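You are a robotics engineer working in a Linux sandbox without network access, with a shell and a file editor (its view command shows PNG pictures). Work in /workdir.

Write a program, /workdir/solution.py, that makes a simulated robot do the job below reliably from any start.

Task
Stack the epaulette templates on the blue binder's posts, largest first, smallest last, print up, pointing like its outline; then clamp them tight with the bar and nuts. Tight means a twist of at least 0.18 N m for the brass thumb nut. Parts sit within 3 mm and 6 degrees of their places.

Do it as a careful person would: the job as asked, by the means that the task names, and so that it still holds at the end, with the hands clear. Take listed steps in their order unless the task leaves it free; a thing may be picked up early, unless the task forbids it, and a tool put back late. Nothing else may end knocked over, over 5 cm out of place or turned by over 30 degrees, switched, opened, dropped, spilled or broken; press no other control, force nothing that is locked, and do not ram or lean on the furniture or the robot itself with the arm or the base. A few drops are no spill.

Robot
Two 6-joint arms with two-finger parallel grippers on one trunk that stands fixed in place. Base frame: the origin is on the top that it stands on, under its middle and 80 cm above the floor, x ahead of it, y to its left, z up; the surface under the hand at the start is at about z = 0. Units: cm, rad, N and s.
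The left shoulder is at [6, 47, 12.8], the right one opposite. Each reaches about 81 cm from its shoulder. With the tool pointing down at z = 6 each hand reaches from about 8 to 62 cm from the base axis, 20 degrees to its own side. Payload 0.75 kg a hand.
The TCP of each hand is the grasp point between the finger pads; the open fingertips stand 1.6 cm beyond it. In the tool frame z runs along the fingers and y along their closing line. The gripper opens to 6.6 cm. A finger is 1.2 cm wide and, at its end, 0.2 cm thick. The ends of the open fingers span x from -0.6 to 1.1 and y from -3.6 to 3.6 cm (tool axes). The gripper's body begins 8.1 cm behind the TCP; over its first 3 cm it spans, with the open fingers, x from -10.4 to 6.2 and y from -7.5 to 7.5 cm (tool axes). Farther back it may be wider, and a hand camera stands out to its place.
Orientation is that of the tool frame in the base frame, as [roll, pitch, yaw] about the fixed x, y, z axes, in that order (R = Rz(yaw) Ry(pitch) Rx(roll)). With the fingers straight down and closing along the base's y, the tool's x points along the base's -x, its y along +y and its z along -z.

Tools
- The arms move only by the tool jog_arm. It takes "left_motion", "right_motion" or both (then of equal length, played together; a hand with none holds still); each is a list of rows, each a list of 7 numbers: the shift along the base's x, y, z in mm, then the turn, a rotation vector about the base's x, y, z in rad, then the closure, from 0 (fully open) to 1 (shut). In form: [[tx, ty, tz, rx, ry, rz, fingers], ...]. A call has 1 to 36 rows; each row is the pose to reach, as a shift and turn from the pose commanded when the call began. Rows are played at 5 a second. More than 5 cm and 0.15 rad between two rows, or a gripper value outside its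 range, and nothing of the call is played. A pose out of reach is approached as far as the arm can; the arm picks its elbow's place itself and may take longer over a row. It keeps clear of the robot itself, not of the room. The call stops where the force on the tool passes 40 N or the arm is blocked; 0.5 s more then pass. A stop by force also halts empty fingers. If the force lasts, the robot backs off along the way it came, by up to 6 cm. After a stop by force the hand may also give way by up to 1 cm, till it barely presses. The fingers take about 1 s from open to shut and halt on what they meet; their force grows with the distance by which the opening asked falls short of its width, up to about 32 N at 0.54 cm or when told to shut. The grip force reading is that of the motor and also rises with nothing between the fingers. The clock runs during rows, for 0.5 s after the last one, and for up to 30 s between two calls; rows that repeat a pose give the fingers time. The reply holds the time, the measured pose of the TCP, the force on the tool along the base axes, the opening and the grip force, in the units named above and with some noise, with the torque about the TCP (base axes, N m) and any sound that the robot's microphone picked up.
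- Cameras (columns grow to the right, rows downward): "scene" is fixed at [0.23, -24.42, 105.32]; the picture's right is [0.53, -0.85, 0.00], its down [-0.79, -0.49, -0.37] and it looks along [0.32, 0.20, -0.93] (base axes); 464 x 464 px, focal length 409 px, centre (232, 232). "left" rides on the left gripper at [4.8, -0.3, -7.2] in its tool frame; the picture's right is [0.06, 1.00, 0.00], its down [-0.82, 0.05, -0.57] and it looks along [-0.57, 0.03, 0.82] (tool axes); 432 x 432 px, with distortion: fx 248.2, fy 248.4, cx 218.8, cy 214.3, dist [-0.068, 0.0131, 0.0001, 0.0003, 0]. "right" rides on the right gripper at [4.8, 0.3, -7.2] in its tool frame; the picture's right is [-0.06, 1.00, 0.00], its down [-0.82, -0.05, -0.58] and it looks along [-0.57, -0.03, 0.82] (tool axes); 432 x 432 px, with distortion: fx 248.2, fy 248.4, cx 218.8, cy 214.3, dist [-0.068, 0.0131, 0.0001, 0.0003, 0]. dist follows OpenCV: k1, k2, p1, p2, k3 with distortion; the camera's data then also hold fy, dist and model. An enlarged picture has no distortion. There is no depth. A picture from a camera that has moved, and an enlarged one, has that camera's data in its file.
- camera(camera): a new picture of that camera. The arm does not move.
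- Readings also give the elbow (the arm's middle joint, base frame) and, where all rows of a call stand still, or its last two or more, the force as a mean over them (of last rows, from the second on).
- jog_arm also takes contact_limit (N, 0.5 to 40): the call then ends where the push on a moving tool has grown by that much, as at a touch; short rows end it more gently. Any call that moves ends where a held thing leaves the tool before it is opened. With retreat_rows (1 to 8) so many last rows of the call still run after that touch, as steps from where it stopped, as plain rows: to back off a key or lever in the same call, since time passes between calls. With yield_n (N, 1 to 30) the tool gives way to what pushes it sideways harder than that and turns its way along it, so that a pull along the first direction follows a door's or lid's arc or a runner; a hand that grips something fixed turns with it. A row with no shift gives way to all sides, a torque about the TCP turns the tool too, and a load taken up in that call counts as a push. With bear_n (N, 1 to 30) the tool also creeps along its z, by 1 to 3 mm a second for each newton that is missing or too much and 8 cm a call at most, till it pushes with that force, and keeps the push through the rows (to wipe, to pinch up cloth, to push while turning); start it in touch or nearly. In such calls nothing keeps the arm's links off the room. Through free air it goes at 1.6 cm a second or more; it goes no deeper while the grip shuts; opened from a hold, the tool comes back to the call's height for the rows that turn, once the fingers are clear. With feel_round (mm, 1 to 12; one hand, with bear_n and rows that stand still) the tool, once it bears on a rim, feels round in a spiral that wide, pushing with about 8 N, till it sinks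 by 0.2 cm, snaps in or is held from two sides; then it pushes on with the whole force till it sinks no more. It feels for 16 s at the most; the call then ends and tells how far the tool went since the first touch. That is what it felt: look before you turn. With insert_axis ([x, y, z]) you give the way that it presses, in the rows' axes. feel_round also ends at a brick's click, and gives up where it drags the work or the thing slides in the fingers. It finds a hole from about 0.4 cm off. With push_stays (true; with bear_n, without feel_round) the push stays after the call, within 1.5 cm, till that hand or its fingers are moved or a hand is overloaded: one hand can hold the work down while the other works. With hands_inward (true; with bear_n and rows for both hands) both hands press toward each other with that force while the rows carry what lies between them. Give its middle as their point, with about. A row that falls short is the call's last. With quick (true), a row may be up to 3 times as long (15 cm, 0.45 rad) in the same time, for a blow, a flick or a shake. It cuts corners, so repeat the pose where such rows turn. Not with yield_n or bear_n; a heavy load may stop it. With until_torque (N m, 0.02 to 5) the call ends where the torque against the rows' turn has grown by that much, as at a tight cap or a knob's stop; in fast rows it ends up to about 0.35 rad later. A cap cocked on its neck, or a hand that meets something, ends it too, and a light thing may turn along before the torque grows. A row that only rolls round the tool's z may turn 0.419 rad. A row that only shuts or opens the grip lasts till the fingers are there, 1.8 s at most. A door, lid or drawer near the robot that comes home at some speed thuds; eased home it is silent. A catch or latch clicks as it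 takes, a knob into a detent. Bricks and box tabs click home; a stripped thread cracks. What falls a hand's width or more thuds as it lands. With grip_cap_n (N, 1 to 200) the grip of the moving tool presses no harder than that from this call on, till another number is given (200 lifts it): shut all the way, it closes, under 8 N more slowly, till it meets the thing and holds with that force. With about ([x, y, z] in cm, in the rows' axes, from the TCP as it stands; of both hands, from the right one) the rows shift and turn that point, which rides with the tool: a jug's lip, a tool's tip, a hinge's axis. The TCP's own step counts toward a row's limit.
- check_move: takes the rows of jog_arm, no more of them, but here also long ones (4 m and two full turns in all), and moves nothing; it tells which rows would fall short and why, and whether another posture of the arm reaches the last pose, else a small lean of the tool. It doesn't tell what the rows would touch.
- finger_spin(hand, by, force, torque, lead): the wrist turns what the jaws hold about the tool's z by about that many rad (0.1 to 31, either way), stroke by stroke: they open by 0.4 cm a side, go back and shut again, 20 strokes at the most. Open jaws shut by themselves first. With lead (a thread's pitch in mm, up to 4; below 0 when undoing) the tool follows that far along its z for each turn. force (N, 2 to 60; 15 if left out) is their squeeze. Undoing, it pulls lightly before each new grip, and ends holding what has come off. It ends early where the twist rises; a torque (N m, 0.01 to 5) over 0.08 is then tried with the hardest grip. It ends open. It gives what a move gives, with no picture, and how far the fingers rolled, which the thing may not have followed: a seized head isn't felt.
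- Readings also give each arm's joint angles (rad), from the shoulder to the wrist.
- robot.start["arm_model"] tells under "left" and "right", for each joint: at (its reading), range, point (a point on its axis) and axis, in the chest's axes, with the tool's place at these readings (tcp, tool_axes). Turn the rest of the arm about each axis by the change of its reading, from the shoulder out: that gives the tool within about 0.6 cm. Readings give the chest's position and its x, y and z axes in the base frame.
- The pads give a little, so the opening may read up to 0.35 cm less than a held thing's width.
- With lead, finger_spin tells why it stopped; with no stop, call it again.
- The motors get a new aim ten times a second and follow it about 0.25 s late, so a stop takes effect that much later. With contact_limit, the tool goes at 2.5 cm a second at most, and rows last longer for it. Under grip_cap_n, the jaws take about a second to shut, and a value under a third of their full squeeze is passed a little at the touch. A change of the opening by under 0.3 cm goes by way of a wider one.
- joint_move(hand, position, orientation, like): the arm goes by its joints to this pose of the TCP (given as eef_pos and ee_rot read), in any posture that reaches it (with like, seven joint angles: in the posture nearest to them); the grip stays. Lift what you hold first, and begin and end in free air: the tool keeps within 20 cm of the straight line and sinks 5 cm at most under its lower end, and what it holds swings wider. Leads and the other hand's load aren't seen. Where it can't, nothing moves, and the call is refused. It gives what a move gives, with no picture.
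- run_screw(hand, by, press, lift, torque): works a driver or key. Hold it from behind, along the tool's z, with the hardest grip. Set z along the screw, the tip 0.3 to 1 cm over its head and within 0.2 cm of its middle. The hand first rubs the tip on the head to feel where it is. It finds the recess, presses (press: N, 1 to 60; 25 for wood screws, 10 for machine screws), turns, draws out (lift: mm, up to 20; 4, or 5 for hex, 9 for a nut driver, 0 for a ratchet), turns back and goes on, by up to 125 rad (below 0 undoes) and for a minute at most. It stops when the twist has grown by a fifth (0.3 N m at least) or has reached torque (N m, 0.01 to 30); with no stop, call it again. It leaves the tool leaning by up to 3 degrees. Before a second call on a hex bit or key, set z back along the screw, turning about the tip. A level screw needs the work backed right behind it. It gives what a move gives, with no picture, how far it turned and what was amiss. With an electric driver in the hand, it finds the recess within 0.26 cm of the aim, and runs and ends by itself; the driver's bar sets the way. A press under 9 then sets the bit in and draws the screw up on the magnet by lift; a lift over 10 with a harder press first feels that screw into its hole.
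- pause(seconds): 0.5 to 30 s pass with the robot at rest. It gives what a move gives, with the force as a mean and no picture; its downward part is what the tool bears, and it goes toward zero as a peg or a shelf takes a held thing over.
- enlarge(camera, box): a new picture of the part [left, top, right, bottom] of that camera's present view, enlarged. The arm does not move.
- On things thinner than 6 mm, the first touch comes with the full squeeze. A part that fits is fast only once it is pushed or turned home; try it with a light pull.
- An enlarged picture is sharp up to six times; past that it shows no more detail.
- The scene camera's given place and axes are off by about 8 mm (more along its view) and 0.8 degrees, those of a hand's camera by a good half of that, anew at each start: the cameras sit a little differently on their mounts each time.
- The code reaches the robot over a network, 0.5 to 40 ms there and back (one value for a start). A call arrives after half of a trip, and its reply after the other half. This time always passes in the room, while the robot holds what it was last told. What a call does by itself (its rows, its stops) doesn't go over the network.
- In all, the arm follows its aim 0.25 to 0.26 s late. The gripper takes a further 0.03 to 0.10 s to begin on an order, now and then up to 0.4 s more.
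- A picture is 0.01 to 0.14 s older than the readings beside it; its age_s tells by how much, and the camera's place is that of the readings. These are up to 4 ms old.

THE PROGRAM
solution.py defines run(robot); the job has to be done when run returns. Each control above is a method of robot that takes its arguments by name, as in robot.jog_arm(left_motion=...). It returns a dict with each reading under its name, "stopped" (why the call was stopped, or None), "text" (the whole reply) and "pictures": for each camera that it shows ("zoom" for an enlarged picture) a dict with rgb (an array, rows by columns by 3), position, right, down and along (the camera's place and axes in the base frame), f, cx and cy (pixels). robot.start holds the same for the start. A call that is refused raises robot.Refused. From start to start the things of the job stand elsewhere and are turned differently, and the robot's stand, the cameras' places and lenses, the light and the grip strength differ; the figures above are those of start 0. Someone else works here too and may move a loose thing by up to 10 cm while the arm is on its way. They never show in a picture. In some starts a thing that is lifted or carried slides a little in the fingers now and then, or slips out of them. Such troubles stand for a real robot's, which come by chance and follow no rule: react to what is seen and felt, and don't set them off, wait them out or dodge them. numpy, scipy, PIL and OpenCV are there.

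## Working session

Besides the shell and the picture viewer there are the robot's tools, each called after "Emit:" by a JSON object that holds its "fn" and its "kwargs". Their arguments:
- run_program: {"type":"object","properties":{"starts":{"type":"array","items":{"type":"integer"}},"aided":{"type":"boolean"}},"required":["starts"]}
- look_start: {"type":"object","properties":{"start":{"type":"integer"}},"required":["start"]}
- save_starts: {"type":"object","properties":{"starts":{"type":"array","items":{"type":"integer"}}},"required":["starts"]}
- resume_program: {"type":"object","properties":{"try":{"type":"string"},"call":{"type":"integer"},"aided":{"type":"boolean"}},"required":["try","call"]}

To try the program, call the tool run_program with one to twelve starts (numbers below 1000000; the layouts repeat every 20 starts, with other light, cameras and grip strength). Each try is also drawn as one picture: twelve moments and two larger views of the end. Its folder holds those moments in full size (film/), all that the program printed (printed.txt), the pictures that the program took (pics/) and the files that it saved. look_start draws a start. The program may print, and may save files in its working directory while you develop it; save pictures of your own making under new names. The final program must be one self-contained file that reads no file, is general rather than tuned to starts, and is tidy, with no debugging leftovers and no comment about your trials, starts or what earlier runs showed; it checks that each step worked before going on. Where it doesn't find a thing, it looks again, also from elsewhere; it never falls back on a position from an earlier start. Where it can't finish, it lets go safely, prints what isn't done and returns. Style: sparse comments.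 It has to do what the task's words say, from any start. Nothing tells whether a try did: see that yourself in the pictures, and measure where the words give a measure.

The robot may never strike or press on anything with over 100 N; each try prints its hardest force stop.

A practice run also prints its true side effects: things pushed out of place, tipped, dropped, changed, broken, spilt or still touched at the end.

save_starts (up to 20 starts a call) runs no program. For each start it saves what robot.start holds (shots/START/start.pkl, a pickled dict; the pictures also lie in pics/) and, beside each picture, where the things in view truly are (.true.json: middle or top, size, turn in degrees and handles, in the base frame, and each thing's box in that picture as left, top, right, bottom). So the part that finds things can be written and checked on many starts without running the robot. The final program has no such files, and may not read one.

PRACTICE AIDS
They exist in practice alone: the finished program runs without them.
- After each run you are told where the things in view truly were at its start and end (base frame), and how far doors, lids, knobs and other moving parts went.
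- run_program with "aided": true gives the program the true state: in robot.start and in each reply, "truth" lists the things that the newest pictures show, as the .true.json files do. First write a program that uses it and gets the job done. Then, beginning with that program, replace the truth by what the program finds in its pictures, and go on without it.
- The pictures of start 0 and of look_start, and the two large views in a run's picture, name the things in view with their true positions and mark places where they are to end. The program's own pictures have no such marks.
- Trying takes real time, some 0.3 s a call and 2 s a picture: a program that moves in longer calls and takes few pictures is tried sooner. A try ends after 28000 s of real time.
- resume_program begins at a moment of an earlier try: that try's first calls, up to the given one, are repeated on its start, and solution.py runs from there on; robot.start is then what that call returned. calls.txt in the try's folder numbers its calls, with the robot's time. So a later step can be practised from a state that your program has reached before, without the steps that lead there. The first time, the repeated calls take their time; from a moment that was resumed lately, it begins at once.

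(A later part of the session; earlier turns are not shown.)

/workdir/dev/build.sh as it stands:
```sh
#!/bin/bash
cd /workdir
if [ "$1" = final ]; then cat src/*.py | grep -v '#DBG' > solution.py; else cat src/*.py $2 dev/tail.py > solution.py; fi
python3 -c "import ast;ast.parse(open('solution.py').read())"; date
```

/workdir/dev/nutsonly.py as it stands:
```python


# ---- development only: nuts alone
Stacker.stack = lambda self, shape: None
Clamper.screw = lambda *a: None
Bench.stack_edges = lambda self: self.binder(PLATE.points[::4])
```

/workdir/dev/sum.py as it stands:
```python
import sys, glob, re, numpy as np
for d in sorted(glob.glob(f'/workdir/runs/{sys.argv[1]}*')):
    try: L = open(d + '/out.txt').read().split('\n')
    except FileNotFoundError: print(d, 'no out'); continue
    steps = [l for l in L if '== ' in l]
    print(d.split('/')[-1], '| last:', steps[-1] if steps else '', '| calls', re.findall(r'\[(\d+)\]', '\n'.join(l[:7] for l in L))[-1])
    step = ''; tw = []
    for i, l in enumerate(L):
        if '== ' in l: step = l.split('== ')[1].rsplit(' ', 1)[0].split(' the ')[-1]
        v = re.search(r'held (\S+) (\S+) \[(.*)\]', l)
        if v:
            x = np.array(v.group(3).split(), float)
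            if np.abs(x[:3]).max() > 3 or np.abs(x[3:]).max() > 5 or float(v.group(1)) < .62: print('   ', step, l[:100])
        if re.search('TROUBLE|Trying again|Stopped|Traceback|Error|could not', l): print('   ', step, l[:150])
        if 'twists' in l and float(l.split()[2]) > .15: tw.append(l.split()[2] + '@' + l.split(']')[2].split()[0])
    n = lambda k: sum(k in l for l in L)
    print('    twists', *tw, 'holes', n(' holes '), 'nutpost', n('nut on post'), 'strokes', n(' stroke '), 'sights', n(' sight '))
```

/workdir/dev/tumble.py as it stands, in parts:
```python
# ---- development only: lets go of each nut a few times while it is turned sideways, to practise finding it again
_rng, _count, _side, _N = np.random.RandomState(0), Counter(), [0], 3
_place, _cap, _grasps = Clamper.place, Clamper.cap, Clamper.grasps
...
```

Emit:
{"fn": "run_program", "kwargs": {"starts": [100,101,102,104,105,107,109,112,114,116,118,119]}}

```text
start 100: the program ran to its end; ended at 857 s after 706 calls; force stops 0; side effects: none; picture: runs/026_start100/film.png
truly, at the start (base frame, cm): epaulette template middle [26.5, 35.8, 1.9], turned -90.0 degrees; epaulette template middle [18.5, -7.8, 1.9], turned -90.0 degrees; epaulette template middle [34.5, -7.8, 1.9], turned -90.0 degrees; epaulette template middle [18.5, 35.8, 1.9], turned -90.0 degrees; epaulette template middle [34.5, 35.8, 1.9], turned -90.0 degrees; epaulette template middle [26.5, -7.8, 1.9], turned -90.0 degrees; clamp bar middle [19.0, 14.0, 2.1], turned -90.0 degrees; brass thumb nut middle [45.3, 23.6, 0.7], turned -75.0 degrees; brass thumb nut middle [20.5, 2.4, 1.6], turned -94.0 degrees; cuff tab pattern middle [48.5, -37.9, 0.1], turned 90.0 degrees; waist tab pattern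 middle [49.5, -37.2, 0.3], turned 90.0 degrees; pocket facing pattern middle [49.2, -37.1, 0.2], turned 90.0 degrees; foil wrapped pen middle [55.9, -46.2, 0.5], turned 172.0 degrees; amber ballpoint pen middle [55.6, -47.2, 0.4], turned 173.0 degrees; blank pattern card middle [26.2, -36.5, 0.1], turned 90.0 degrees; pocket flap pattern middle [51.0, -32.9, 0.4], turned 90.0 degrees
truly, at the end (base frame, cm): epaulette template middle [29.3, 14.2, 2.3], turned -91.0 degrees; epaulette template middle [29.3, 14.1, 2.7], turned -91.0 degrees; epaulette template middle [29.4, 14.1, 3.1], turned -90.0 degrees; epaulette template middle [29.4, 14.1, 3.5], turned -89.0 degrees; epaulette template middle [29.4, 14.1, 3.9], turned -89.0 degrees; epaulette template middle [29.4, 14.1, 4.3], turned -91.0 degrees; clamp bar middle [29.4, 14.1, 4.9], turned -90.0 degrees; brass thumb nut middle [29.4, 11.2, 6.0], turned 169.0 degrees; brass thumb nut middle [29.4, 17.2, 6.0], turned -86.0 degrees; rubber stamp middle [38.0, 51.0, 3.9], turned 115.0 degrees; iron pattern weight middle [26.5, 54.5, 2.4], turned 90.0 degrees; iron pattern weight middle [19.0, 50.0, 2.4], turned 90.0 degrees; pen pot middle [20.0, 64.0, 4.9], turned 90.0 degrees; ink pad middle [37.0, 62.5, 0.8], turned 90.0 degrees; blank pattern card middle [26.2, -36.5, 0.1], turned 90.0 degrees; eraser middle [50.0, 50.0, 0.6], turned 140.0 degrees

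start 101: the program ran to its end; ended at 759 s after 605 calls; force stops 0; side effects: none; picture: runs/026_start101/film.png
truly, at the start (base frame, cm): epaulette template middle [31.5, 25.8, 1.9], turned -90.0 degrees; epaulette template middle [23.5, -17.8, 1.9], turned -90.0 degrees; epaulette template middle [39.5, -17.8, 1.9], turned -90.0 degrees; epaulette template middle [23.5, 25.8, 1.9], turned -90.0 degrees; epaulette template middle [39.5, 25.8, 1.9], turned -90.0 degrees; epaulette template middle [31.5, -17.8, 1.9], turned -90.0 degrees; clamp bar middle [24.0, 4.0, 2.1], turned -90.0 degrees; brass thumb nut middle [52.6, 11.6, 0.7], turned -157.0 degrees; brass thumb nut middle [20.2, -8.3, 1.6], turned -89.0 degrees; template binder middle [34.5, 4.0, 3.9], turned -90.0 degrees; template board middle [31.5, 4.0, 0.9], turned -90.0 degrees; iron pattern weight middle [24.0, 40.0, 2.4], turned 90.0 degrees; rubber stamp middle [43.0, 41.0, 3.9], turned 115.0 degrees; iron pattern weight middle [31.5, 44.5, 2.4], turned 90.0 degrees; tape measure middle [57.4, -29.7, 0.8], its own corners [[62.9, -55.5, 1.2], [50.6, 6.6, 1.6], [50.6, 6.5, 0.0], [62.8, -54.4, 0.0]], 50% lying open; pen pot middle [25.0, 54.0, 4.9], turned 90.0 degrees
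truly, at the end (base frame, cm): epaulette template middle [34.5, 4.2, 2.3], turned -90.0 degrees; epaulette template middle [34.4, 4.1, 2.7], turned -90.0 degrees; epaulette template middle [34.4, 4.1, 3.1], turned -90.0 degrees; epaulette template middle [34.4, 4.2, 3.5], turned -89.0 degrees; epaulette template middle [34.4, 4.1, 3.9], turned -91.0 degrees; epaulette template middle [34.4, 4.1, 4.3], turned -91.0 degrees; clamp bar middle [34.5, 4.1, 4.9], turned -91.0 degrees; brass thumb nut middle [34.4, 1.1, 6.0], turned 169.0 degrees; brass thumb nut middle [34.4, 7.1, 6.0], turned -80.0 degrees; pen pot middle [25.0, 54.0, 4.9], turned 90.0 degrees; iron pattern weight middle [31.5, 44.5, 2.4], turned 90.0 degrees; blank pattern card middle [31.3, -46.5, 0.1], turned 90.0 degrees; iron pattern weight middle [24.0, 40.0, 2.4], turned 90.0 degrees; rubber stamp middle [43.0, 41.0, 3.9], turned 115.0 degrees; ink pad middle [42.0, 52.5, 0.8], turned 90.0 degrees; cuff tab pattern middle [53.5, -47.9, 0.1], turned 90.0 degrees

start 102: the program ran to its end; ended at 751 s after 625 calls; force stops 0; side effects: none; picture: runs/026_start102/film.png
truly, at the start (base frame, cm): epaulette template middle [31.5, 30.8, 1.9], turned -90.0 degrees; epaulette template middle [23.5, -12.8, 1.9], turned -90.0 degrees; epaulette template middle [39.5, -12.8, 1.9], turned -90.0 degrees; epaulette template middle [23.5, 30.8, 1.9], turned -90.0 degrees; epaulette template middle [39.5, 30.8, 1.9], turned -90.0 degrees; epaulette template middle [31.5, -12.8, 1.9], turned -90.0 degrees; clamp bar middle [24.0, 9.0, 2.1], turned -90.0 degrees; brass thumb nut middle [48.9, 31.3, 0.7], turned 29.0 degrees; brass thumb nut middle [30.5, 19.9, 1.6], turned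 88.0 degrees; template binder middle [34.5, 9.0, 3.9], turned -90.0 degrees; template board middle [31.5, 9.0, 0.9], turned -90.0 degrees; iron pattern weight middle [24.0, 45.0, 2.4], turned 90.0 degrees; rubber stamp middle [43.0, 46.0, 3.9], turned 115.0 degrees; iron pattern weight middle [31.5, 49.5, 2.4], turned 90.0 degrees; pen pot middle [25.0, 59.0, 4.9], turned 90.0 degrees; eraser middle [55.0, 45.0, 0.6], turned 140.0 degrees
truly, at the end (base frame, cm): epaulette template middle [34.4, 9.2, 2.3], turned -90.0 degrees; epaulette template middle [34.5, 9.1, 2.7], turned -90.0 degrees; epaulette template middle [34.5, 9.1, 3.1], turned -90.0 degrees; epaulette template middle [34.4, 9.1, 3.5], turned -90.0 degrees; epaulette template middle [34.5, 9.2, 3.9], turned -90.0 degrees; epaulette template middle [34.5, 9.2, 4.3], turned -90.0 degrees; clamp bar middle [34.4, 9.2, 4.9], turned -90.0 degrees; brass thumb nut middle [34.4, 6.1, 6.0], turned -17.0 degrees; brass thumb nut middle [34.4, 12.1, 6.0], turned 74.0 degrees; pen pot middle [25.0, 59.0, 4.9], turned 90.0 degrees; iron pattern weight middle [31.5, 49.5, 2.4], turned 90.0 degrees; iron pattern weight middle [24.0, 45.0, 2.4], turned 90.0 degrees; rubber stamp middle [43.0, 46.0, 3.9], turned 115.0 degrees; blank pattern card middle [31.3, -41.5, 0.1], turned 90.0 degrees; ink pad middle [42.0, 57.5, 0.8], turned 90.0 degrees; cuff tab pattern middle [53.5, -42.9, 0.1], turned 90.0 degrees

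start 104: the program ran to its end; ended at 784 s after 651 calls; force stops 0; side effects: none; picture: runs/026_start104/film.png
truly, at the start (base frame, cm): epaulette template middle [26.5, 25.8, 1.9], turned -90.0 degrees; epaulette template middle [18.5, -17.8, 1.9], turned -90.0 degrees; epaulette template middle [34.5, -17.8, 1.9], turned -90.0 degrees; epaulette template middle [18.5, 25.8, 1.9], turned -90.0 degrees; epaulette template middle [34.5, 25.8, 1.9], turned -90.0 degrees; epaulette template middle [26.5, -17.8, 1.9], turned -90.0 degrees; clamp bar middle [19.0, 4.0, 2.1], turned -90.0 degrees; brass thumb nut middle [37.0, 2.2, 1.6], turned -125.0 degrees; brass thumb nut middle [15.7, -6.2, 1.6], turned -72.0 degrees; rubber stamp middle [38.0, 41.0, 3.9], turned 115.0 degrees; eraser middle [50.0, 40.0, 0.6], turned 140.0 degrees; cuff tab pattern middle [48.5, -47.9, 0.1], turned 90.0 degrees; pocket facing pattern middle [49.2, -47.1, 0.2], turned 90.0 degrees; waist tab pattern middle [49.5, -47.2, 0.3], turned 90.0 degrees; pocket flap pattern middle [51.0, -42.9, 0.4], turned 90.0 degrees; blank pattern card middle [26.2, -46.5, 0.1], turned 90.0 degrees
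truly, at the end (base frame, cm): epaulette template middle [29.5, 4.2, 2.3], turned -90.0 degrees; epaulette template middle [29.4, 4.1, 2.7], turned -90.0 degrees; epaulette template middle [29.5, 4.1, 3.1], turned -90.0 degrees; epaulette template middle [29.4, 4.0, 3.5], turned -89.0 degrees; epaulette template middle [29.4, 4.1, 3.9], turned -90.0 degrees; epaulette template middle [29.4, 4.1, 4.3], turned -90.0 degrees; clamp bar middle [29.5, 4.1, 4.9], turned -90.0 degrees; brass thumb nut middle [29.4, 1.1, 6.0], turned -156.0 degrees; brass thumb nut middle [29.5, 7.1, 6.0], turned -65.0 degrees; pen pot middle [20.0, 54.0, 4.9], turned 90.0 degrees; iron pattern weight middle [26.5, 44.5, 2.4], turned 90.0 degrees; blank pattern card middle [26.2, -46.5, 0.1], turned 90.0 degrees; ink pad middle [37.0, 52.5, 0.8], turned 90.0 degrees; rubber stamp middle [38.0, 41.0, 3.9], turned 115.0 degrees; iron pattern weight middle [19.0, 40.0, 2.4], turned 90.0 degrees; cuff tab pattern middle [48.5, -47.9, 0.1], turned 90.0 degrees

start 105: the program ran to its end; ended at 710 s after 591 calls; force stops 0; side effects: none; picture: runs/026_start105/film.png
truly, at the start (base frame, cm): epaulette template middle [31.5, 30.8, 1.9], turned -90.0 degrees; epaulette template middle [23.5, -12.8, 1.9], turned -90.0 degrees; epaulette template middle [39.5, -12.8, 1.9], turned -90.0 degrees; epaulette template middle [23.5, 30.8, 1.9], turned -90.0 degrees; epaulette template middle [39.5, 30.8, 1.9], turned -90.0 degrees; epaulette template middle [31.5, -12.8, 1.9], turned -90.0 degrees; clamp bar middle [24.0, 9.0, 2.1], turned -90.0 degrees; brass thumb nut middle [37.4, 22.0, 1.6], turned 12.0 degrees; brass thumb nut middle [26.6, -0.1, 1.6], turned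 -31.0 degrees; template binder middle [34.5, 9.0, 3.9], turned -90.0 degrees; template board middle [31.5, 9.0, 0.9], turned -90.0 degrees; iron pattern weight middle [24.0, 45.0, 2.4], turned 90.0 degrees; rubber stamp middle [43.0, 46.0, 3.9], turned 115.0 degrees; iron pattern weight middle [31.5, 49.5, 2.4], turned 90.0 degrees; pencil middle [60.0, 33.0, 0.4], turned 158.0 degrees; eraser middle [55.0, 45.0, 0.6], turned 140.0 degrees
truly, at the end (base frame, cm): epaulette template middle [34.4, 9.1, 2.3], turned -91.0 degrees; epaulette template middle [34.4, 9.1, 2.7], turned -90.0 degrees; epaulette template middle [34.4, 9.2, 3.1], turned -90.0 degrees; epaulette template middle [34.4, 9.1, 3.5], turned -90.0 degrees; epaulette template middle [34.4, 9.1, 3.9], turned -90.0 degrees; epaulette template middle [34.4, 9.2, 4.3], turned -91.0 degrees; clamp bar middle [34.4, 9.2, 4.9], turned -90.0 degrees; brass thumb nut middle [34.4, 6.1, 6.0], turned -19.0 degrees; brass thumb nut middle [34.4, 12.1, 6.0], turned -33.0 degrees; pen pot middle [25.0, 59.0, 4.9], turned 90.0 degrees; iron pattern weight middle [31.5, 49.5, 2.4], turned 90.0 degrees; iron pattern weight middle [24.0, 45.0, 2.4], turned 90.0 degrees; rubber stamp middle [43.0, 46.0, 3.9], turned 115.0 degrees; blank pattern card middle [31.3, -41.5, 0.1], turned 90.0 degrees; ink pad middle [42.0, 57.5, 0.8], turned 90.0 degrees; eraser middle [55.0, 45.0, 0.6], turned 140.0 degrees

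start 107: the program ran to its end; ended at 716 s after 620 calls; force stops 0; side effects: none; picture: runs/026_start107/film.png
truly, at the start (base frame, cm): epaulette template middle [31.5, 30.8, 1.9], turned -90.0 degrees; epaulette template middle [23.5, -12.8, 1.9], turned -90.0 degrees; epaulette template middle [39.5, -12.8, 1.9], turned -90.0 degrees; epaulette template middle [23.5, 30.8, 1.9], turned -90.0 degrees; epaulette template middle [39.5, 30.8, 1.9], turned -90.0 degrees; epaulette template middle [31.5, -12.8, 1.9], turned -90.0 degrees; clamp bar middle [24.0, 9.0, 2.1], turned -90.0 degrees; brass thumb nut middle [51.7, 18.7, 0.7], turned -120.0 degrees; brass thumb nut middle [25.6, 17.8, 1.6], turned -160.0 degrees; blank pattern card middle [31.2, -41.5, 0.1], turned 90.0 degrees; cuff tab pattern middle [53.5, -42.9, 0.1], turned 90.0 degrees; waist tab pattern middle [54.5, -42.2, 0.3], turned 90.0 degrees; pocket facing pattern middle [54.2, -42.1, 0.2], turned 90.0 degrees; pocket flap pattern middle [56.0, -37.9, 0.4], turned 90.0 degrees; foil wrapped pen middle [60.9, -51.2, 0.5], turned 172.0 degrees; amber ballpoint pen middle [60.6, -52.2, 0.4], turned 173.0 degrees
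truly, at the end (base frame, cm): epaulette template middle [34.3, 9.2, 2.3], turned -90.0 degrees; epaulette template middle [34.4, 9.1, 2.7], turned -90.0 degrees; epaulette template middle [34.3, 9.2, 3.1], turned -90.0 degrees; epaulette template middle [34.3, 9.2, 3.5], turned -90.0 degrees; epaulette template middle [34.3, 9.2, 3.9], turned -90.0 degrees; epaulette template middle [34.3, 9.1, 4.3], turned -90.0 degrees; clamp bar middle [34.3, 9.3, 4.9], turned -90.0 degrees; brass thumb nut middle [34.3, 6.2, 6.0], turned -158.0 degrees; brass thumb nut middle [34.3, 12.2, 6.0], turned -171.0 degrees; pen pot middle [25.0, 59.0, 4.9], turned 90.0 degrees; iron pattern weight middle [31.5, 49.5, 2.4], turned 90.0 degrees; iron pattern weight middle [24.0, 45.0, 2.4], turned 90.0 degrees; rubber stamp middle [43.0, 46.0, 3.9], turned 115.0 degrees; blank pattern card middle [31.2, -41.5, 0.1], turned 90.0 degrees; ink pad middle [42.0, 57.5, 0.8], turned 90.0 degrees; cuff tab pattern middle [53.5, -42.9, 0.1], turned 90.0 degrees

start 109: the program ran to its end; ended at 741 s after 639 calls; force stops 0; side effects: none; picture: runs/026_start109/film.png
truly, at the start (base frame, cm): epaulette template middle [26.5, 35.8, 1.9], turned -90.0 degrees; epaulette template middle [18.5, -7.8, 1.9], turned -90.0 degrees; epaulette template middle [34.5, -7.8, 1.9], turned -90.0 degrees; epaulette template middle [18.5, 35.8, 1.9], turned -90.0 degrees; epaulette template middle [34.5, 35.8, 1.9], turned -90.0 degrees; epaulette template middle [26.5, -7.8, 1.9], turned -90.0 degrees; clamp bar middle [19.0, 14.0, 2.1], turned -90.0 degrees; brass thumb nut middle [36.4, 1.8, 1.6], turned -44.0 degrees; brass thumb nut middle [21.2, 3.1, 1.6], turned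 -54.0 degrees; cuff tab pattern middle [48.5, -37.9, 0.1], turned 90.0 degrees; waist tab pattern middle [49.5, -37.2, 0.3], turned 90.0 degrees; pocket facing pattern middle [49.2, -37.1, 0.2], turned 90.0 degrees; foil wrapped pen middle [55.9, -46.2, 0.5], turned 172.0 degrees; amber ballpoint pen middle [55.6, -47.2, 0.4], turned 173.0 degrees; blank pattern card middle [26.2, -36.5, 0.1], turned 90.0 degrees; pocket flap pattern middle [51.0, -32.9, 0.4], turned 90.0 degrees
truly, at the end (base frame, cm): epaulette template middle [29.4, 14.2, 2.3], turned -90.0 degrees; epaulette template middle [29.4, 14.1, 2.7], turned -90.0 degrees; epaulette template middle [29.4, 14.2, 3.1], turned -90.0 degrees; epaulette template middle [29.3, 14.2, 3.5], turned -90.0 degrees; epaulette template middle [29.4, 14.1, 3.9], turned -90.0 degrees; epaulette template middle [29.3, 14.2, 4.3], turned -90.0 degrees; clamp bar middle [29.4, 14.1, 4.9], turned -90.0 degrees; brass thumb nut middle [29.4, 11.1, 6.0], turned -65.0 degrees; brass thumb nut middle [29.4, 17.1, 6.0], turned -51.0 degrees; rubber stamp middle [38.0, 51.0, 3.9], turned 115.0 degrees; iron pattern weight middle [26.5, 54.5, 2.4], turned 90.0 degrees; iron pattern weight middle [19.0, 50.0, 2.4], turned 90.0 degrees; pen pot middle [20.0, 64.0, 4.9], turned 90.0 degrees; ink pad middle [37.0, 62.5, 0.8], turned 90.0 degrees; blank pattern card middle [26.2, -36.5, 0.1], turned 90.0 degrees; eraser middle [50.0, 50.0, 0.6], turned 140.0 degrees

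start 112: the program ran to its end; ended at 762 s after 605 calls; force stops 0; side effects: none; picture: runs/026_start112/film.png
truly, at the start (base frame, cm): epaulette template middle [31.5, 20.8, 1.9], turned -90.0 degrees; epaulette template middle [23.5, -22.8, 1.9], turned -90.0 degrees; epaulette template middle [39.5, -22.8, 1.9], turned -90.0 degrees; epaulette template middle [23.5, 20.8, 1.9], turned -90.0 degrees; epaulette template middle [39.5, 20.8, 1.9], turned -90.0 degrees; epaulette template middle [31.5, -22.8, 1.9], turned -90.0 degrees; clamp bar middle [24.0, -1.0, 2.1], turned -90.0 degrees; brass thumb nut middle [26.2, 8.0, 1.6], turned 159.0 degrees; brass thumb nut middle [21.1, -9.2, 1.6], turned -40.0 degrees; template binder middle [34.5, -1.0, 3.9], turned -90.0 degrees; template board middle [31.5, -1.0, 0.9], turned -90.0 degrees; iron pattern weight middle [24.0, 35.0, 2.4], turned 90.0 degrees; rubber stamp middle [43.0, 36.0, 3.9], turned 115.0 degrees; iron pattern weight middle [31.5, 39.5, 2.4], turned 90.0 degrees; pencil middle [60.0, 23.0, 0.4], turned 158.0 degrees; eraser middle [55.0, 35.0, 0.6], turned 140.0 degrees
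truly, at the end (base frame, cm): epaulette template middle [34.4, -1.1, 2.3], turned -90.0 degrees; epaulette template middle [34.4, -1.1, 2.7], turned -91.0 degrees; epaulette template middle [34.5, -1.1, 3.1], turned -90.0 degrees; epaulette template middle [34.4, -1.0, 3.5], turned -90.0 degrees; epaulette template middle [34.4, -1.0, 3.9], turned -90.0 degrees; epaulette template middle [34.4, -1.0, 4.3], turned -90.0 degrees; clamp bar middle [34.4, -1.0, 4.9], turned -91.0 degrees; brass thumb nut middle [34.5, 2.0, 6.0], turned 138.0 degrees; brass thumb nut middle [34.4, -4.0, 6.0], turned -72.0 degrees; pen pot middle [25.0, 49.0, 4.9], turned 90.0 degrees; blank pattern card middle [31.2, -51.5, 0.1], turned 90.0 degrees; iron pattern weight middle [31.5, 39.5, 2.4], turned 90.0 degrees; ink pad middle [42.0, 47.5, 0.8], turned 90.0 degrees; iron pattern weight middle [24.0, 35.0, 2.4], turned 90.0 degrees; rubber stamp middle [43.0, 36.0, 3.9], turned 115.0 degrees; cuff tab pattern middle [53.5, -52.9, 0.1], turned 90.0 degrees

start 114: the program ran to its end; ended at 731 s after 627 calls; force stops 0; side effects: none; picture: runs/026_start114/film.png
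truly, at the start (base frame, cm): epaulette template middle [31.5, 35.8, 1.9], turned -90.0 degrees; epaulette template middle [23.5, -7.8, 1.9], turned -90.0 degrees; epaulette template middle [39.5, -7.8, 1.9], turned -90.0 degrees; epaulette template middle [23.5, 35.8, 1.9], turned -90.0 degrees; epaulette template middle [39.5, 35.8, 1.9], turned -90.0 degrees; epaulette template middle [31.5, -7.8, 1.9], turned -90.0 degrees; clamp bar middle [24.0, 14.0, 2.1], turned -90.0 degrees; brass thumb nut middle [26.1, 3.0, 1.6], turned -33.0 degrees; brass thumb nut middle [33.8, 0.7, 1.6], turned 77.0 degrees; blank pattern card middle [31.2, -36.5, 0.1], turned 90.0 degrees; cuff tab pattern middle [53.5, -37.9, 0.1], turned 90.0 degrees; waist tab pattern middle [54.5, -37.2, 0.3], turned 90.0 degrees; pocket facing pattern middle [54.2, -37.1, 0.2], turned 90.0 degrees; pocket flap pattern middle [56.0, -32.9, 0.4], turned 90.0 degrees; foil wrapped pen middle [60.9, -46.2, 0.5], turned 172.0 degrees; amber ballpoint pen middle [60.6, -47.2, 0.4], turned 173.0 degrees
truly, at the end (base frame, cm): epaulette template middle [34.3, 14.3, 2.3], turned -90.0 degrees; epaulette template middle [34.2, 14.2, 2.7], turned -89.0 degrees; epaulette template middle [34.3, 14.2, 3.1], turned -90.0 degrees; epaulette template middle [34.2, 14.2, 3.5], turned -91.0 degrees; epaulette template middle [34.3, 14.3, 3.9], turned -90.0 degrees; epaulette template middle [34.3, 14.2, 4.3], turned -91.0 degrees; clamp bar middle [34.2, 14.2, 4.9], turned -90.0 degrees; brass thumb nut middle [34.3, 17.3, 6.0], turned -40.0 degrees; brass thumb nut middle [34.3, 11.3, 6.0], turned 77.0 degrees; iron pattern weight middle [31.5, 54.5, 2.4], turned 90.0 degrees; iron pattern weight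 middle [24.0, 50.0, 2.4], turned 90.0 degrees; pen pot middle [25.0, 64.0, 4.9], turned 90.0 degrees; rubber stamp middle [43.0, 51.0, 3.9], turned 115.0 degrees; blank pattern card middle [31.2, -36.5, 0.1], turned 90.0 degrees; ink pad middle [42.0, 62.5, 0.8], turned 90.0 degrees; eraser middle [55.0, 50.0, 0.6], turned 140.0 degrees

start 116: the program ran to its end; ended at 705 s after 594 calls; force stops 0; side effects: none; picture: runs/026_start116/film.png
truly, at the start (base frame, cm): epaulette template middle [31.5, 30.8, 1.9], turned -90.0 degrees; epaulette template middle [23.5, -12.8, 1.9], turned -90.0 degrees; epaulette template middle [39.5, -12.8, 1.9], turned -90.0 degrees; epaulette template middle [23.5, 30.8, 1.9], turned -90.0 degrees; epaulette template middle [39.5, 30.8, 1.9], turned -90.0 degrees; epaulette template middle [31.5, -12.8, 1.9], turned -90.0 degrees; clamp bar middle [24.0, 9.0, 2.1], turned -90.0 degrees; brass thumb nut middle [44.8, 32.2, 0.7], turned -161.0 degrees; brass thumb nut middle [41.8, 15.5, 1.6], turned 100.0 degrees; template binder middle [34.5, 9.0, 3.9], turned -90.0 degrees; rubber stamp middle [43.0, 46.0, 3.9], turned 115.0 degrees; template board middle [31.5, 9.0, 0.9], turned -90.0 degrees; iron pattern weight middle [31.5, 49.5, 2.4], turned 90.0 degrees; iron pattern weight middle [24.0, 45.0, 2.4], turned 90.0 degrees; ink pad middle [42.0, 57.5, 0.8], turned 90.0 degrees; pen pot middle [25.0, 59.0, 4.9], turned 90.0 degrees
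truly, at the end (base frame, cm): epaulette template middle [34.3, 9.2, 2.3], turned -89.0 degrees; epaulette template middle [34.3, 9.1, 2.7], turned -89.0 degrees; epaulette template middle [34.3, 9.1, 3.1], turned -89.0 degrees; epaulette template middle [34.4, 9.1, 3.5], turned -91.0 degrees; epaulette template middle [34.4, 9.2, 3.9], turned -91.0 degrees; epaulette template middle [34.4, 9.2, 4.3], turned -90.0 degrees; clamp bar middle [34.4, 9.2, 4.9], turned -90.0 degrees; brass thumb nut middle [34.4, 6.2, 6.0], turned 138.0 degrees; brass thumb nut middle [34.4, 12.2, 6.0], turned 70.0 degrees; pen pot middle [25.0, 59.0, 4.9], turned 90.0 degrees; iron pattern weight middle [31.5, 49.5, 2.4], turned 90.0 degrees; iron pattern weight middle [24.0, 45.0, 2.4], turned 90.0 degrees; rubber stamp middle [43.0, 46.0, 3.9], turned 115.0 degrees; blank pattern card middle [31.2, -41.5, 0.1], turned 90.0 degrees; ink pad middle [42.0, 57.5, 0.8], turned 90.0 degrees; cuff tab pattern middle [53.5, -42.9, 0.1], turned 90.0 degrees

start 118: the program ran to its end; ended at 767 s after 620 calls; force stops 0; side effects: none; picture: runs/026_start118/film.png
truly, at the start (base frame, cm): epaulette template middle [31.5, 30.8, 1.9], turned -90.0 degrees; epaulette template middle [23.5, -12.8, 1.9], turned -90.0 degrees; epaulette template middle [39.5, -12.8, 1.9], turned -90.0 degrees; epaulette template middle [23.5, 30.8, 1.9], turned -90.0 degrees; epaulette template middle [39.5, 30.8, 1.9], turned -90.0 degrees; epaulette template middle [31.5, -12.8, 1.9], turned -90.0 degrees; clamp bar middle [24.0, 9.0, 2.1], turned -90.0 degrees; brass thumb nut middle [44.0, 16.4, 1.2], turned 118.0 degrees; brass thumb nut middle [25.6, -1.4, 1.6], turned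 -135.0 degrees; template binder middle [34.5, 9.0, 3.9], turned -90.0 degrees; template board middle [31.5, 9.0, 0.9], turned -90.0 degrees; iron pattern weight middle [24.0, 45.0, 2.4], turned 90.0 degrees; rubber stamp middle [43.0, 46.0, 3.9], turned 115.0 degrees; iron pattern weight middle [31.5, 49.5, 2.4], turned 90.0 degrees; pen pot middle [25.0, 59.0, 4.9], turned 90.0 degrees; tape measure middle [57.4, -24.7, 0.8], its own corners [[62.9, -50.5, 1.2], [50.6, 11.6, 1.6], [50.6, 11.5, 0.0], [62.8, -49.4, 0.0]], 50% lying open
truly, at the end (base frame, cm): epaulette template middle [34.4, 9.2, 2.3], turned -90.0 degrees; epaulette template middle [34.4, 9.2, 2.7], turned -90.0 degrees; epaulette template middle [34.4, 9.2, 3.1], turned -90.0 degrees; epaulette template middle [34.4, 9.2, 3.5], turned -91.0 degrees; epaulette template middle [34.4, 9.1, 3.9], turned -91.0 degrees; epaulette template middle [34.5, 9.1, 4.3], turned -91.0 degrees; clamp bar middle [34.3, 9.2, 4.9], turned -90.0 degrees; brass thumb nut middle [34.4, 6.2, 6.0], turned 83.0 degrees; brass thumb nut middle [34.4, 12.2, 6.0], turned -130.0 degrees; pen pot middle [25.0, 59.0, 4.9], turned 90.0 degrees; iron pattern weight middle [31.5, 49.5, 2.4], turned 90.0 degrees; iron pattern weight middle [24.0, 45.0, 2.4], turned 90.0 degrees; rubber stamp middle [43.0, 46.0, 3.9], turned 115.0 degrees; blank pattern card middle [31.3, -41.5, 0.1], turned 90.0 degrees; ink pad middle [42.0, 57.5, 0.8], turned 90.0 degrees; cuff tab pattern middle [53.5, -42.9, 0.1], turned 90.0 degrees

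start 119: the program ran to its end; ended at 805 s after 666 calls; force stops 0; side effects: none; picture: runs/026_start119/film.png
truly, at the start (base frame, cm): epaulette template middle [31.5, 30.8, 1.9], turned -90.0 degrees; epaulette template middle [23.5, -12.8, 1.9], turned -90.0 degrees; epaulette template middle [39.5, -12.8, 1.9], turned -90.0 degrees; epaulette template middle [23.5, 30.8, 1.9], turned -90.0 degrees; epaulette template middle [39.5, 30.8, 1.9], turned -90.0 degrees; epaulette template middle [31.5, -12.8, 1.9], turned -90.0 degrees; clamp bar middle [24.0, 9.0, 2.1], turned -90.0 degrees; brass thumb nut middle [50.1, 22.2, 0.7], turned -104.0 degrees; brass thumb nut middle [21.5, -1.0, 1.6], turned 124.0 degrees; template binder middle [34.5, 9.0, 3.9], turned -90.0 degrees; template board middle [31.5, 9.0, 0.9], turned -90.0 degrees; iron pattern weight middle [24.0, 45.0, 2.4], turned 90.0 degrees; rubber stamp middle [43.0, 46.0, 3.9], turned 115.0 degrees; iron pattern weight middle [31.5, 49.5, 2.4], turned 90.0 degrees; pencil middle [60.0, 33.0, 0.4], turned 158.0 degrees; eraser middle [55.0, 45.0, 0.6], turned 140.0 degrees
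truly, at the end (base frame, cm): epaulette template middle [34.3, 9.2, 2.3], turned -91.0 degrees; epaulette template middle [34.4, 9.2, 2.7], turned -89.0 degrees; epaulette template middle [34.4, 9.3, 3.1], turned -91.0 degrees; epaulette template middle [34.4, 9.3, 3.5], turned -90.0 degrees; epaulette template middle [34.4, 9.3, 3.9], turned -90.0 degrees; epaulette template middle [34.3, 9.2, 4.3], turned -90.0 degrees; clamp bar middle [34.4, 9.3, 4.9], turned -90.0 degrees; brass thumb nut middle [34.4, 6.2, 6.0], turned -145.0 degrees; brass thumb nut middle [34.4, 12.2, 6.0], turned 131.0 degrees; pen pot middle [25.0, 59.0, 4.9], turned 90.0 degrees; iron pattern weight middle [31.5, 49.5, 2.4], turned 90.0 degrees; iron pattern weight middle [24.0, 45.0, 2.4], turned 90.0 degrees; rubber stamp middle [43.0, 46.0, 3.9], turned 115.0 degrees; blank pattern card middle [31.2, -41.5, 0.1], turned 90.0 degrees; ink pad middle [42.0, 57.5, 0.8], turned 90.0 degrees; cuff tab pattern middle [53.5, -42.9, 0.1], turned 90.0 degrees
```

```bash
cd /workdir && python3 dev/sum.py 026; grep -h "bears" runs/026_start*/out.txt | awk '{print $(NF-2)}' | xargs -n3; rm -rf src_026; cp -r src src_026
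```

```text
026_start100 | last: [678] == check that the first nut is still tight 830.2 | calls 703
    template XL [115]   held 1.00 1.00 [-6.9  0.8 -1.3 -0.1 -0.5  0. ] label 0.98
    template L [164]   held 1.00 1.00 [-0.3 -0.6  0.3  0.5 -8.4  0.3] label 0.93
    second nut [335]   held 0.73 0.86 [-4.5  3.2  4.9 -3.3 -2.1  0.1]
    twists 0.25@23.9 0.28@23.4 0.32@24.1 holes 29 nutpost 3 strokes 17 sights 14
026_start101 | last: [575] == check that the first nut is still tight 725.5 | calls 601
    clamp bar [249]   held 0.95 0.87 [ 0.1  0.5 -4.2  0.1  1.  -0.2] label 0.00
    second nut [316]   held 0.87 0.81 [ 0.2  0.8 -1.2  5.4  4.   0.7]
    twists 0.24@21.1 0.29@21.2 0.27@21.0 holes 31 nutpost 2 strokes 17 sights 14
026_start102 | last: [601] == check that the first nut is still tight 726.9 | calls 622
    twists 0.27@30.9 0.25@31.0 0.30@30.8 holes 28 nutpost 4 strokes 17 sights 14
026_start104 | last: [625] == check that the first nut is still tight 754.9 | calls 647
    twists 0.29@24.5 0.28@24.1 0.31@24.2 holes 32 nutpost 3 strokes 17 sights 14
026_start105 | last: [565] == check that the first nut is still tight 682.6 | calls 588
    twists 0.31@33.1 0.31@33.1 0.32@33.5 holes 28 nutpost 3 strokes 17 sights 14
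026_start107 | last: [590] == check that the first nut is still tight 687.3 | calls 617
    twists 0.25@27.9 0.29@28.3 0.30@28.0 holes 29 nutpost 2 strokes 17 sights 14
026_start109 | last: [611] == check that the first nut is still tight 713.1 | calls 636
    template L [163]   held 1.00 0.97 [-0.5 -0.4  1.   0.5 -9.   0.1] label 0.91
    twists 0.29@33.0 0.31@33.1 0.29@33.3 holes 29 nutpost 2 strokes 17 sights 14
026_start112 | last: [557] == check that the first nut is still tight 686.5 | calls 601
    first nut is still tight [573] Trying again: the hand does not come to the nut's axis.
    twists 0.27@28.6 0.32@28.8 0.32@28.5 holes 29 nutpost 2 strokes 17 sights 14
026_start114 | last: [600] == check that the first nut is still tight 704.3 | calls 624
    template L [155]   held 1.00 0.91 [-4.9  0.6 -0.4 -1.  -0.2  0.5] label 0.97
    twists 0.31@21.2 0.29@21.0 0.30@21.7 holes 29 nutpost 3 strokes 17 sights 14
026_start116 | last: [564] == check that the first nut is still tight 676.3 | calls 591
    twists 0.30@31.3 0.30@30.9 0.26@30.7 holes 28 nutpost 3 strokes 17 sights 14
026_start118 | last: [592] == check that the first nut is still tight 734.8 | calls 616
    twists 0.28@28.5 0.28@28.8 0.30@28.6 holes 29 nutpost 2 strokes 17 sights 14
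026_start119 | last: [639] == check that the first nut is still tight 775.3 | calls 662
    template 3XL [49]   held 1.00 0.75 [-3.5 -0.2 -0.3 -0.7 -0.1  0.1] label 0.98
    twists 0.25@32.7 0.27@32.8 0.29@32.8 holes 29 nutpost 3 strokes 17 sights 14
0.25 0.28 0.32
0.24 0.29 0.27
0.27 0.25 0.30
0.29 0.28 0.31
0.31 0.31 0.32
0.25 0.29 0.30
0.29 0.31 0.29
0.27 0.32 0.32
0.31 0.29 0.30
0.30 0.30 0.26
0.28 0.28 0.30
0.25 0.27 0.29
```

View /workdir/runs/026_start118/film.png

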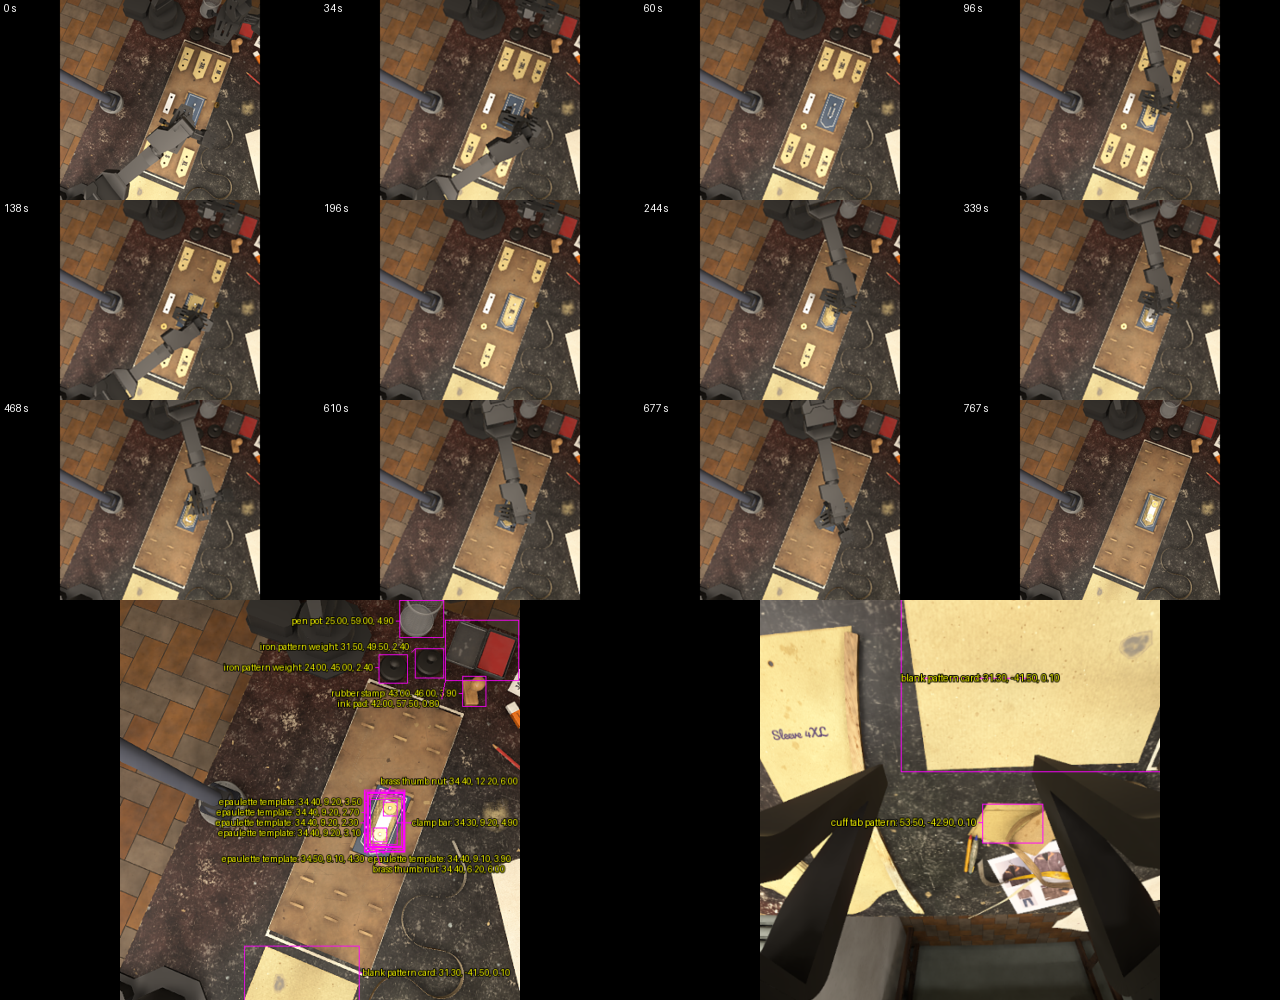

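```bash
cd /workdir
sed 's/Counter(), \[0\], 3/Counter(), [0], 2/' dev/tumble.py > /tmp/h2.py; echo "Clamper.screw = lambda *a, **k: None" >> /tmp/h2.py; sed -i 's/Clamper.screw = lambda \*a: None/Clamper.screw = lambda *a, **k: None/' dev/nutsonly.py; dev/build.sh x /tmp/h2.py; tail -45 solution.py | head -12
```

```text
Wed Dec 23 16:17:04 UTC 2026
        try: return _cap(self, side)
        except Lost: raise
        except Trouble as t: print("CAP AGAIN", t)
Clamper.place, Clamper.cap, Clamper.grasps = _place2, _cap2, _grasps2
Clamper.screw = lambda *a, **k: None


# ---- development only
import pickle as _pk, traceback as _tb, builtins as _bi
np.set_printoptions(precision=2, suppress=True, linewidth=170)
_log = []
def mm(d): return (d * np.repeat([10, 57.3], 3)).round(1)
```

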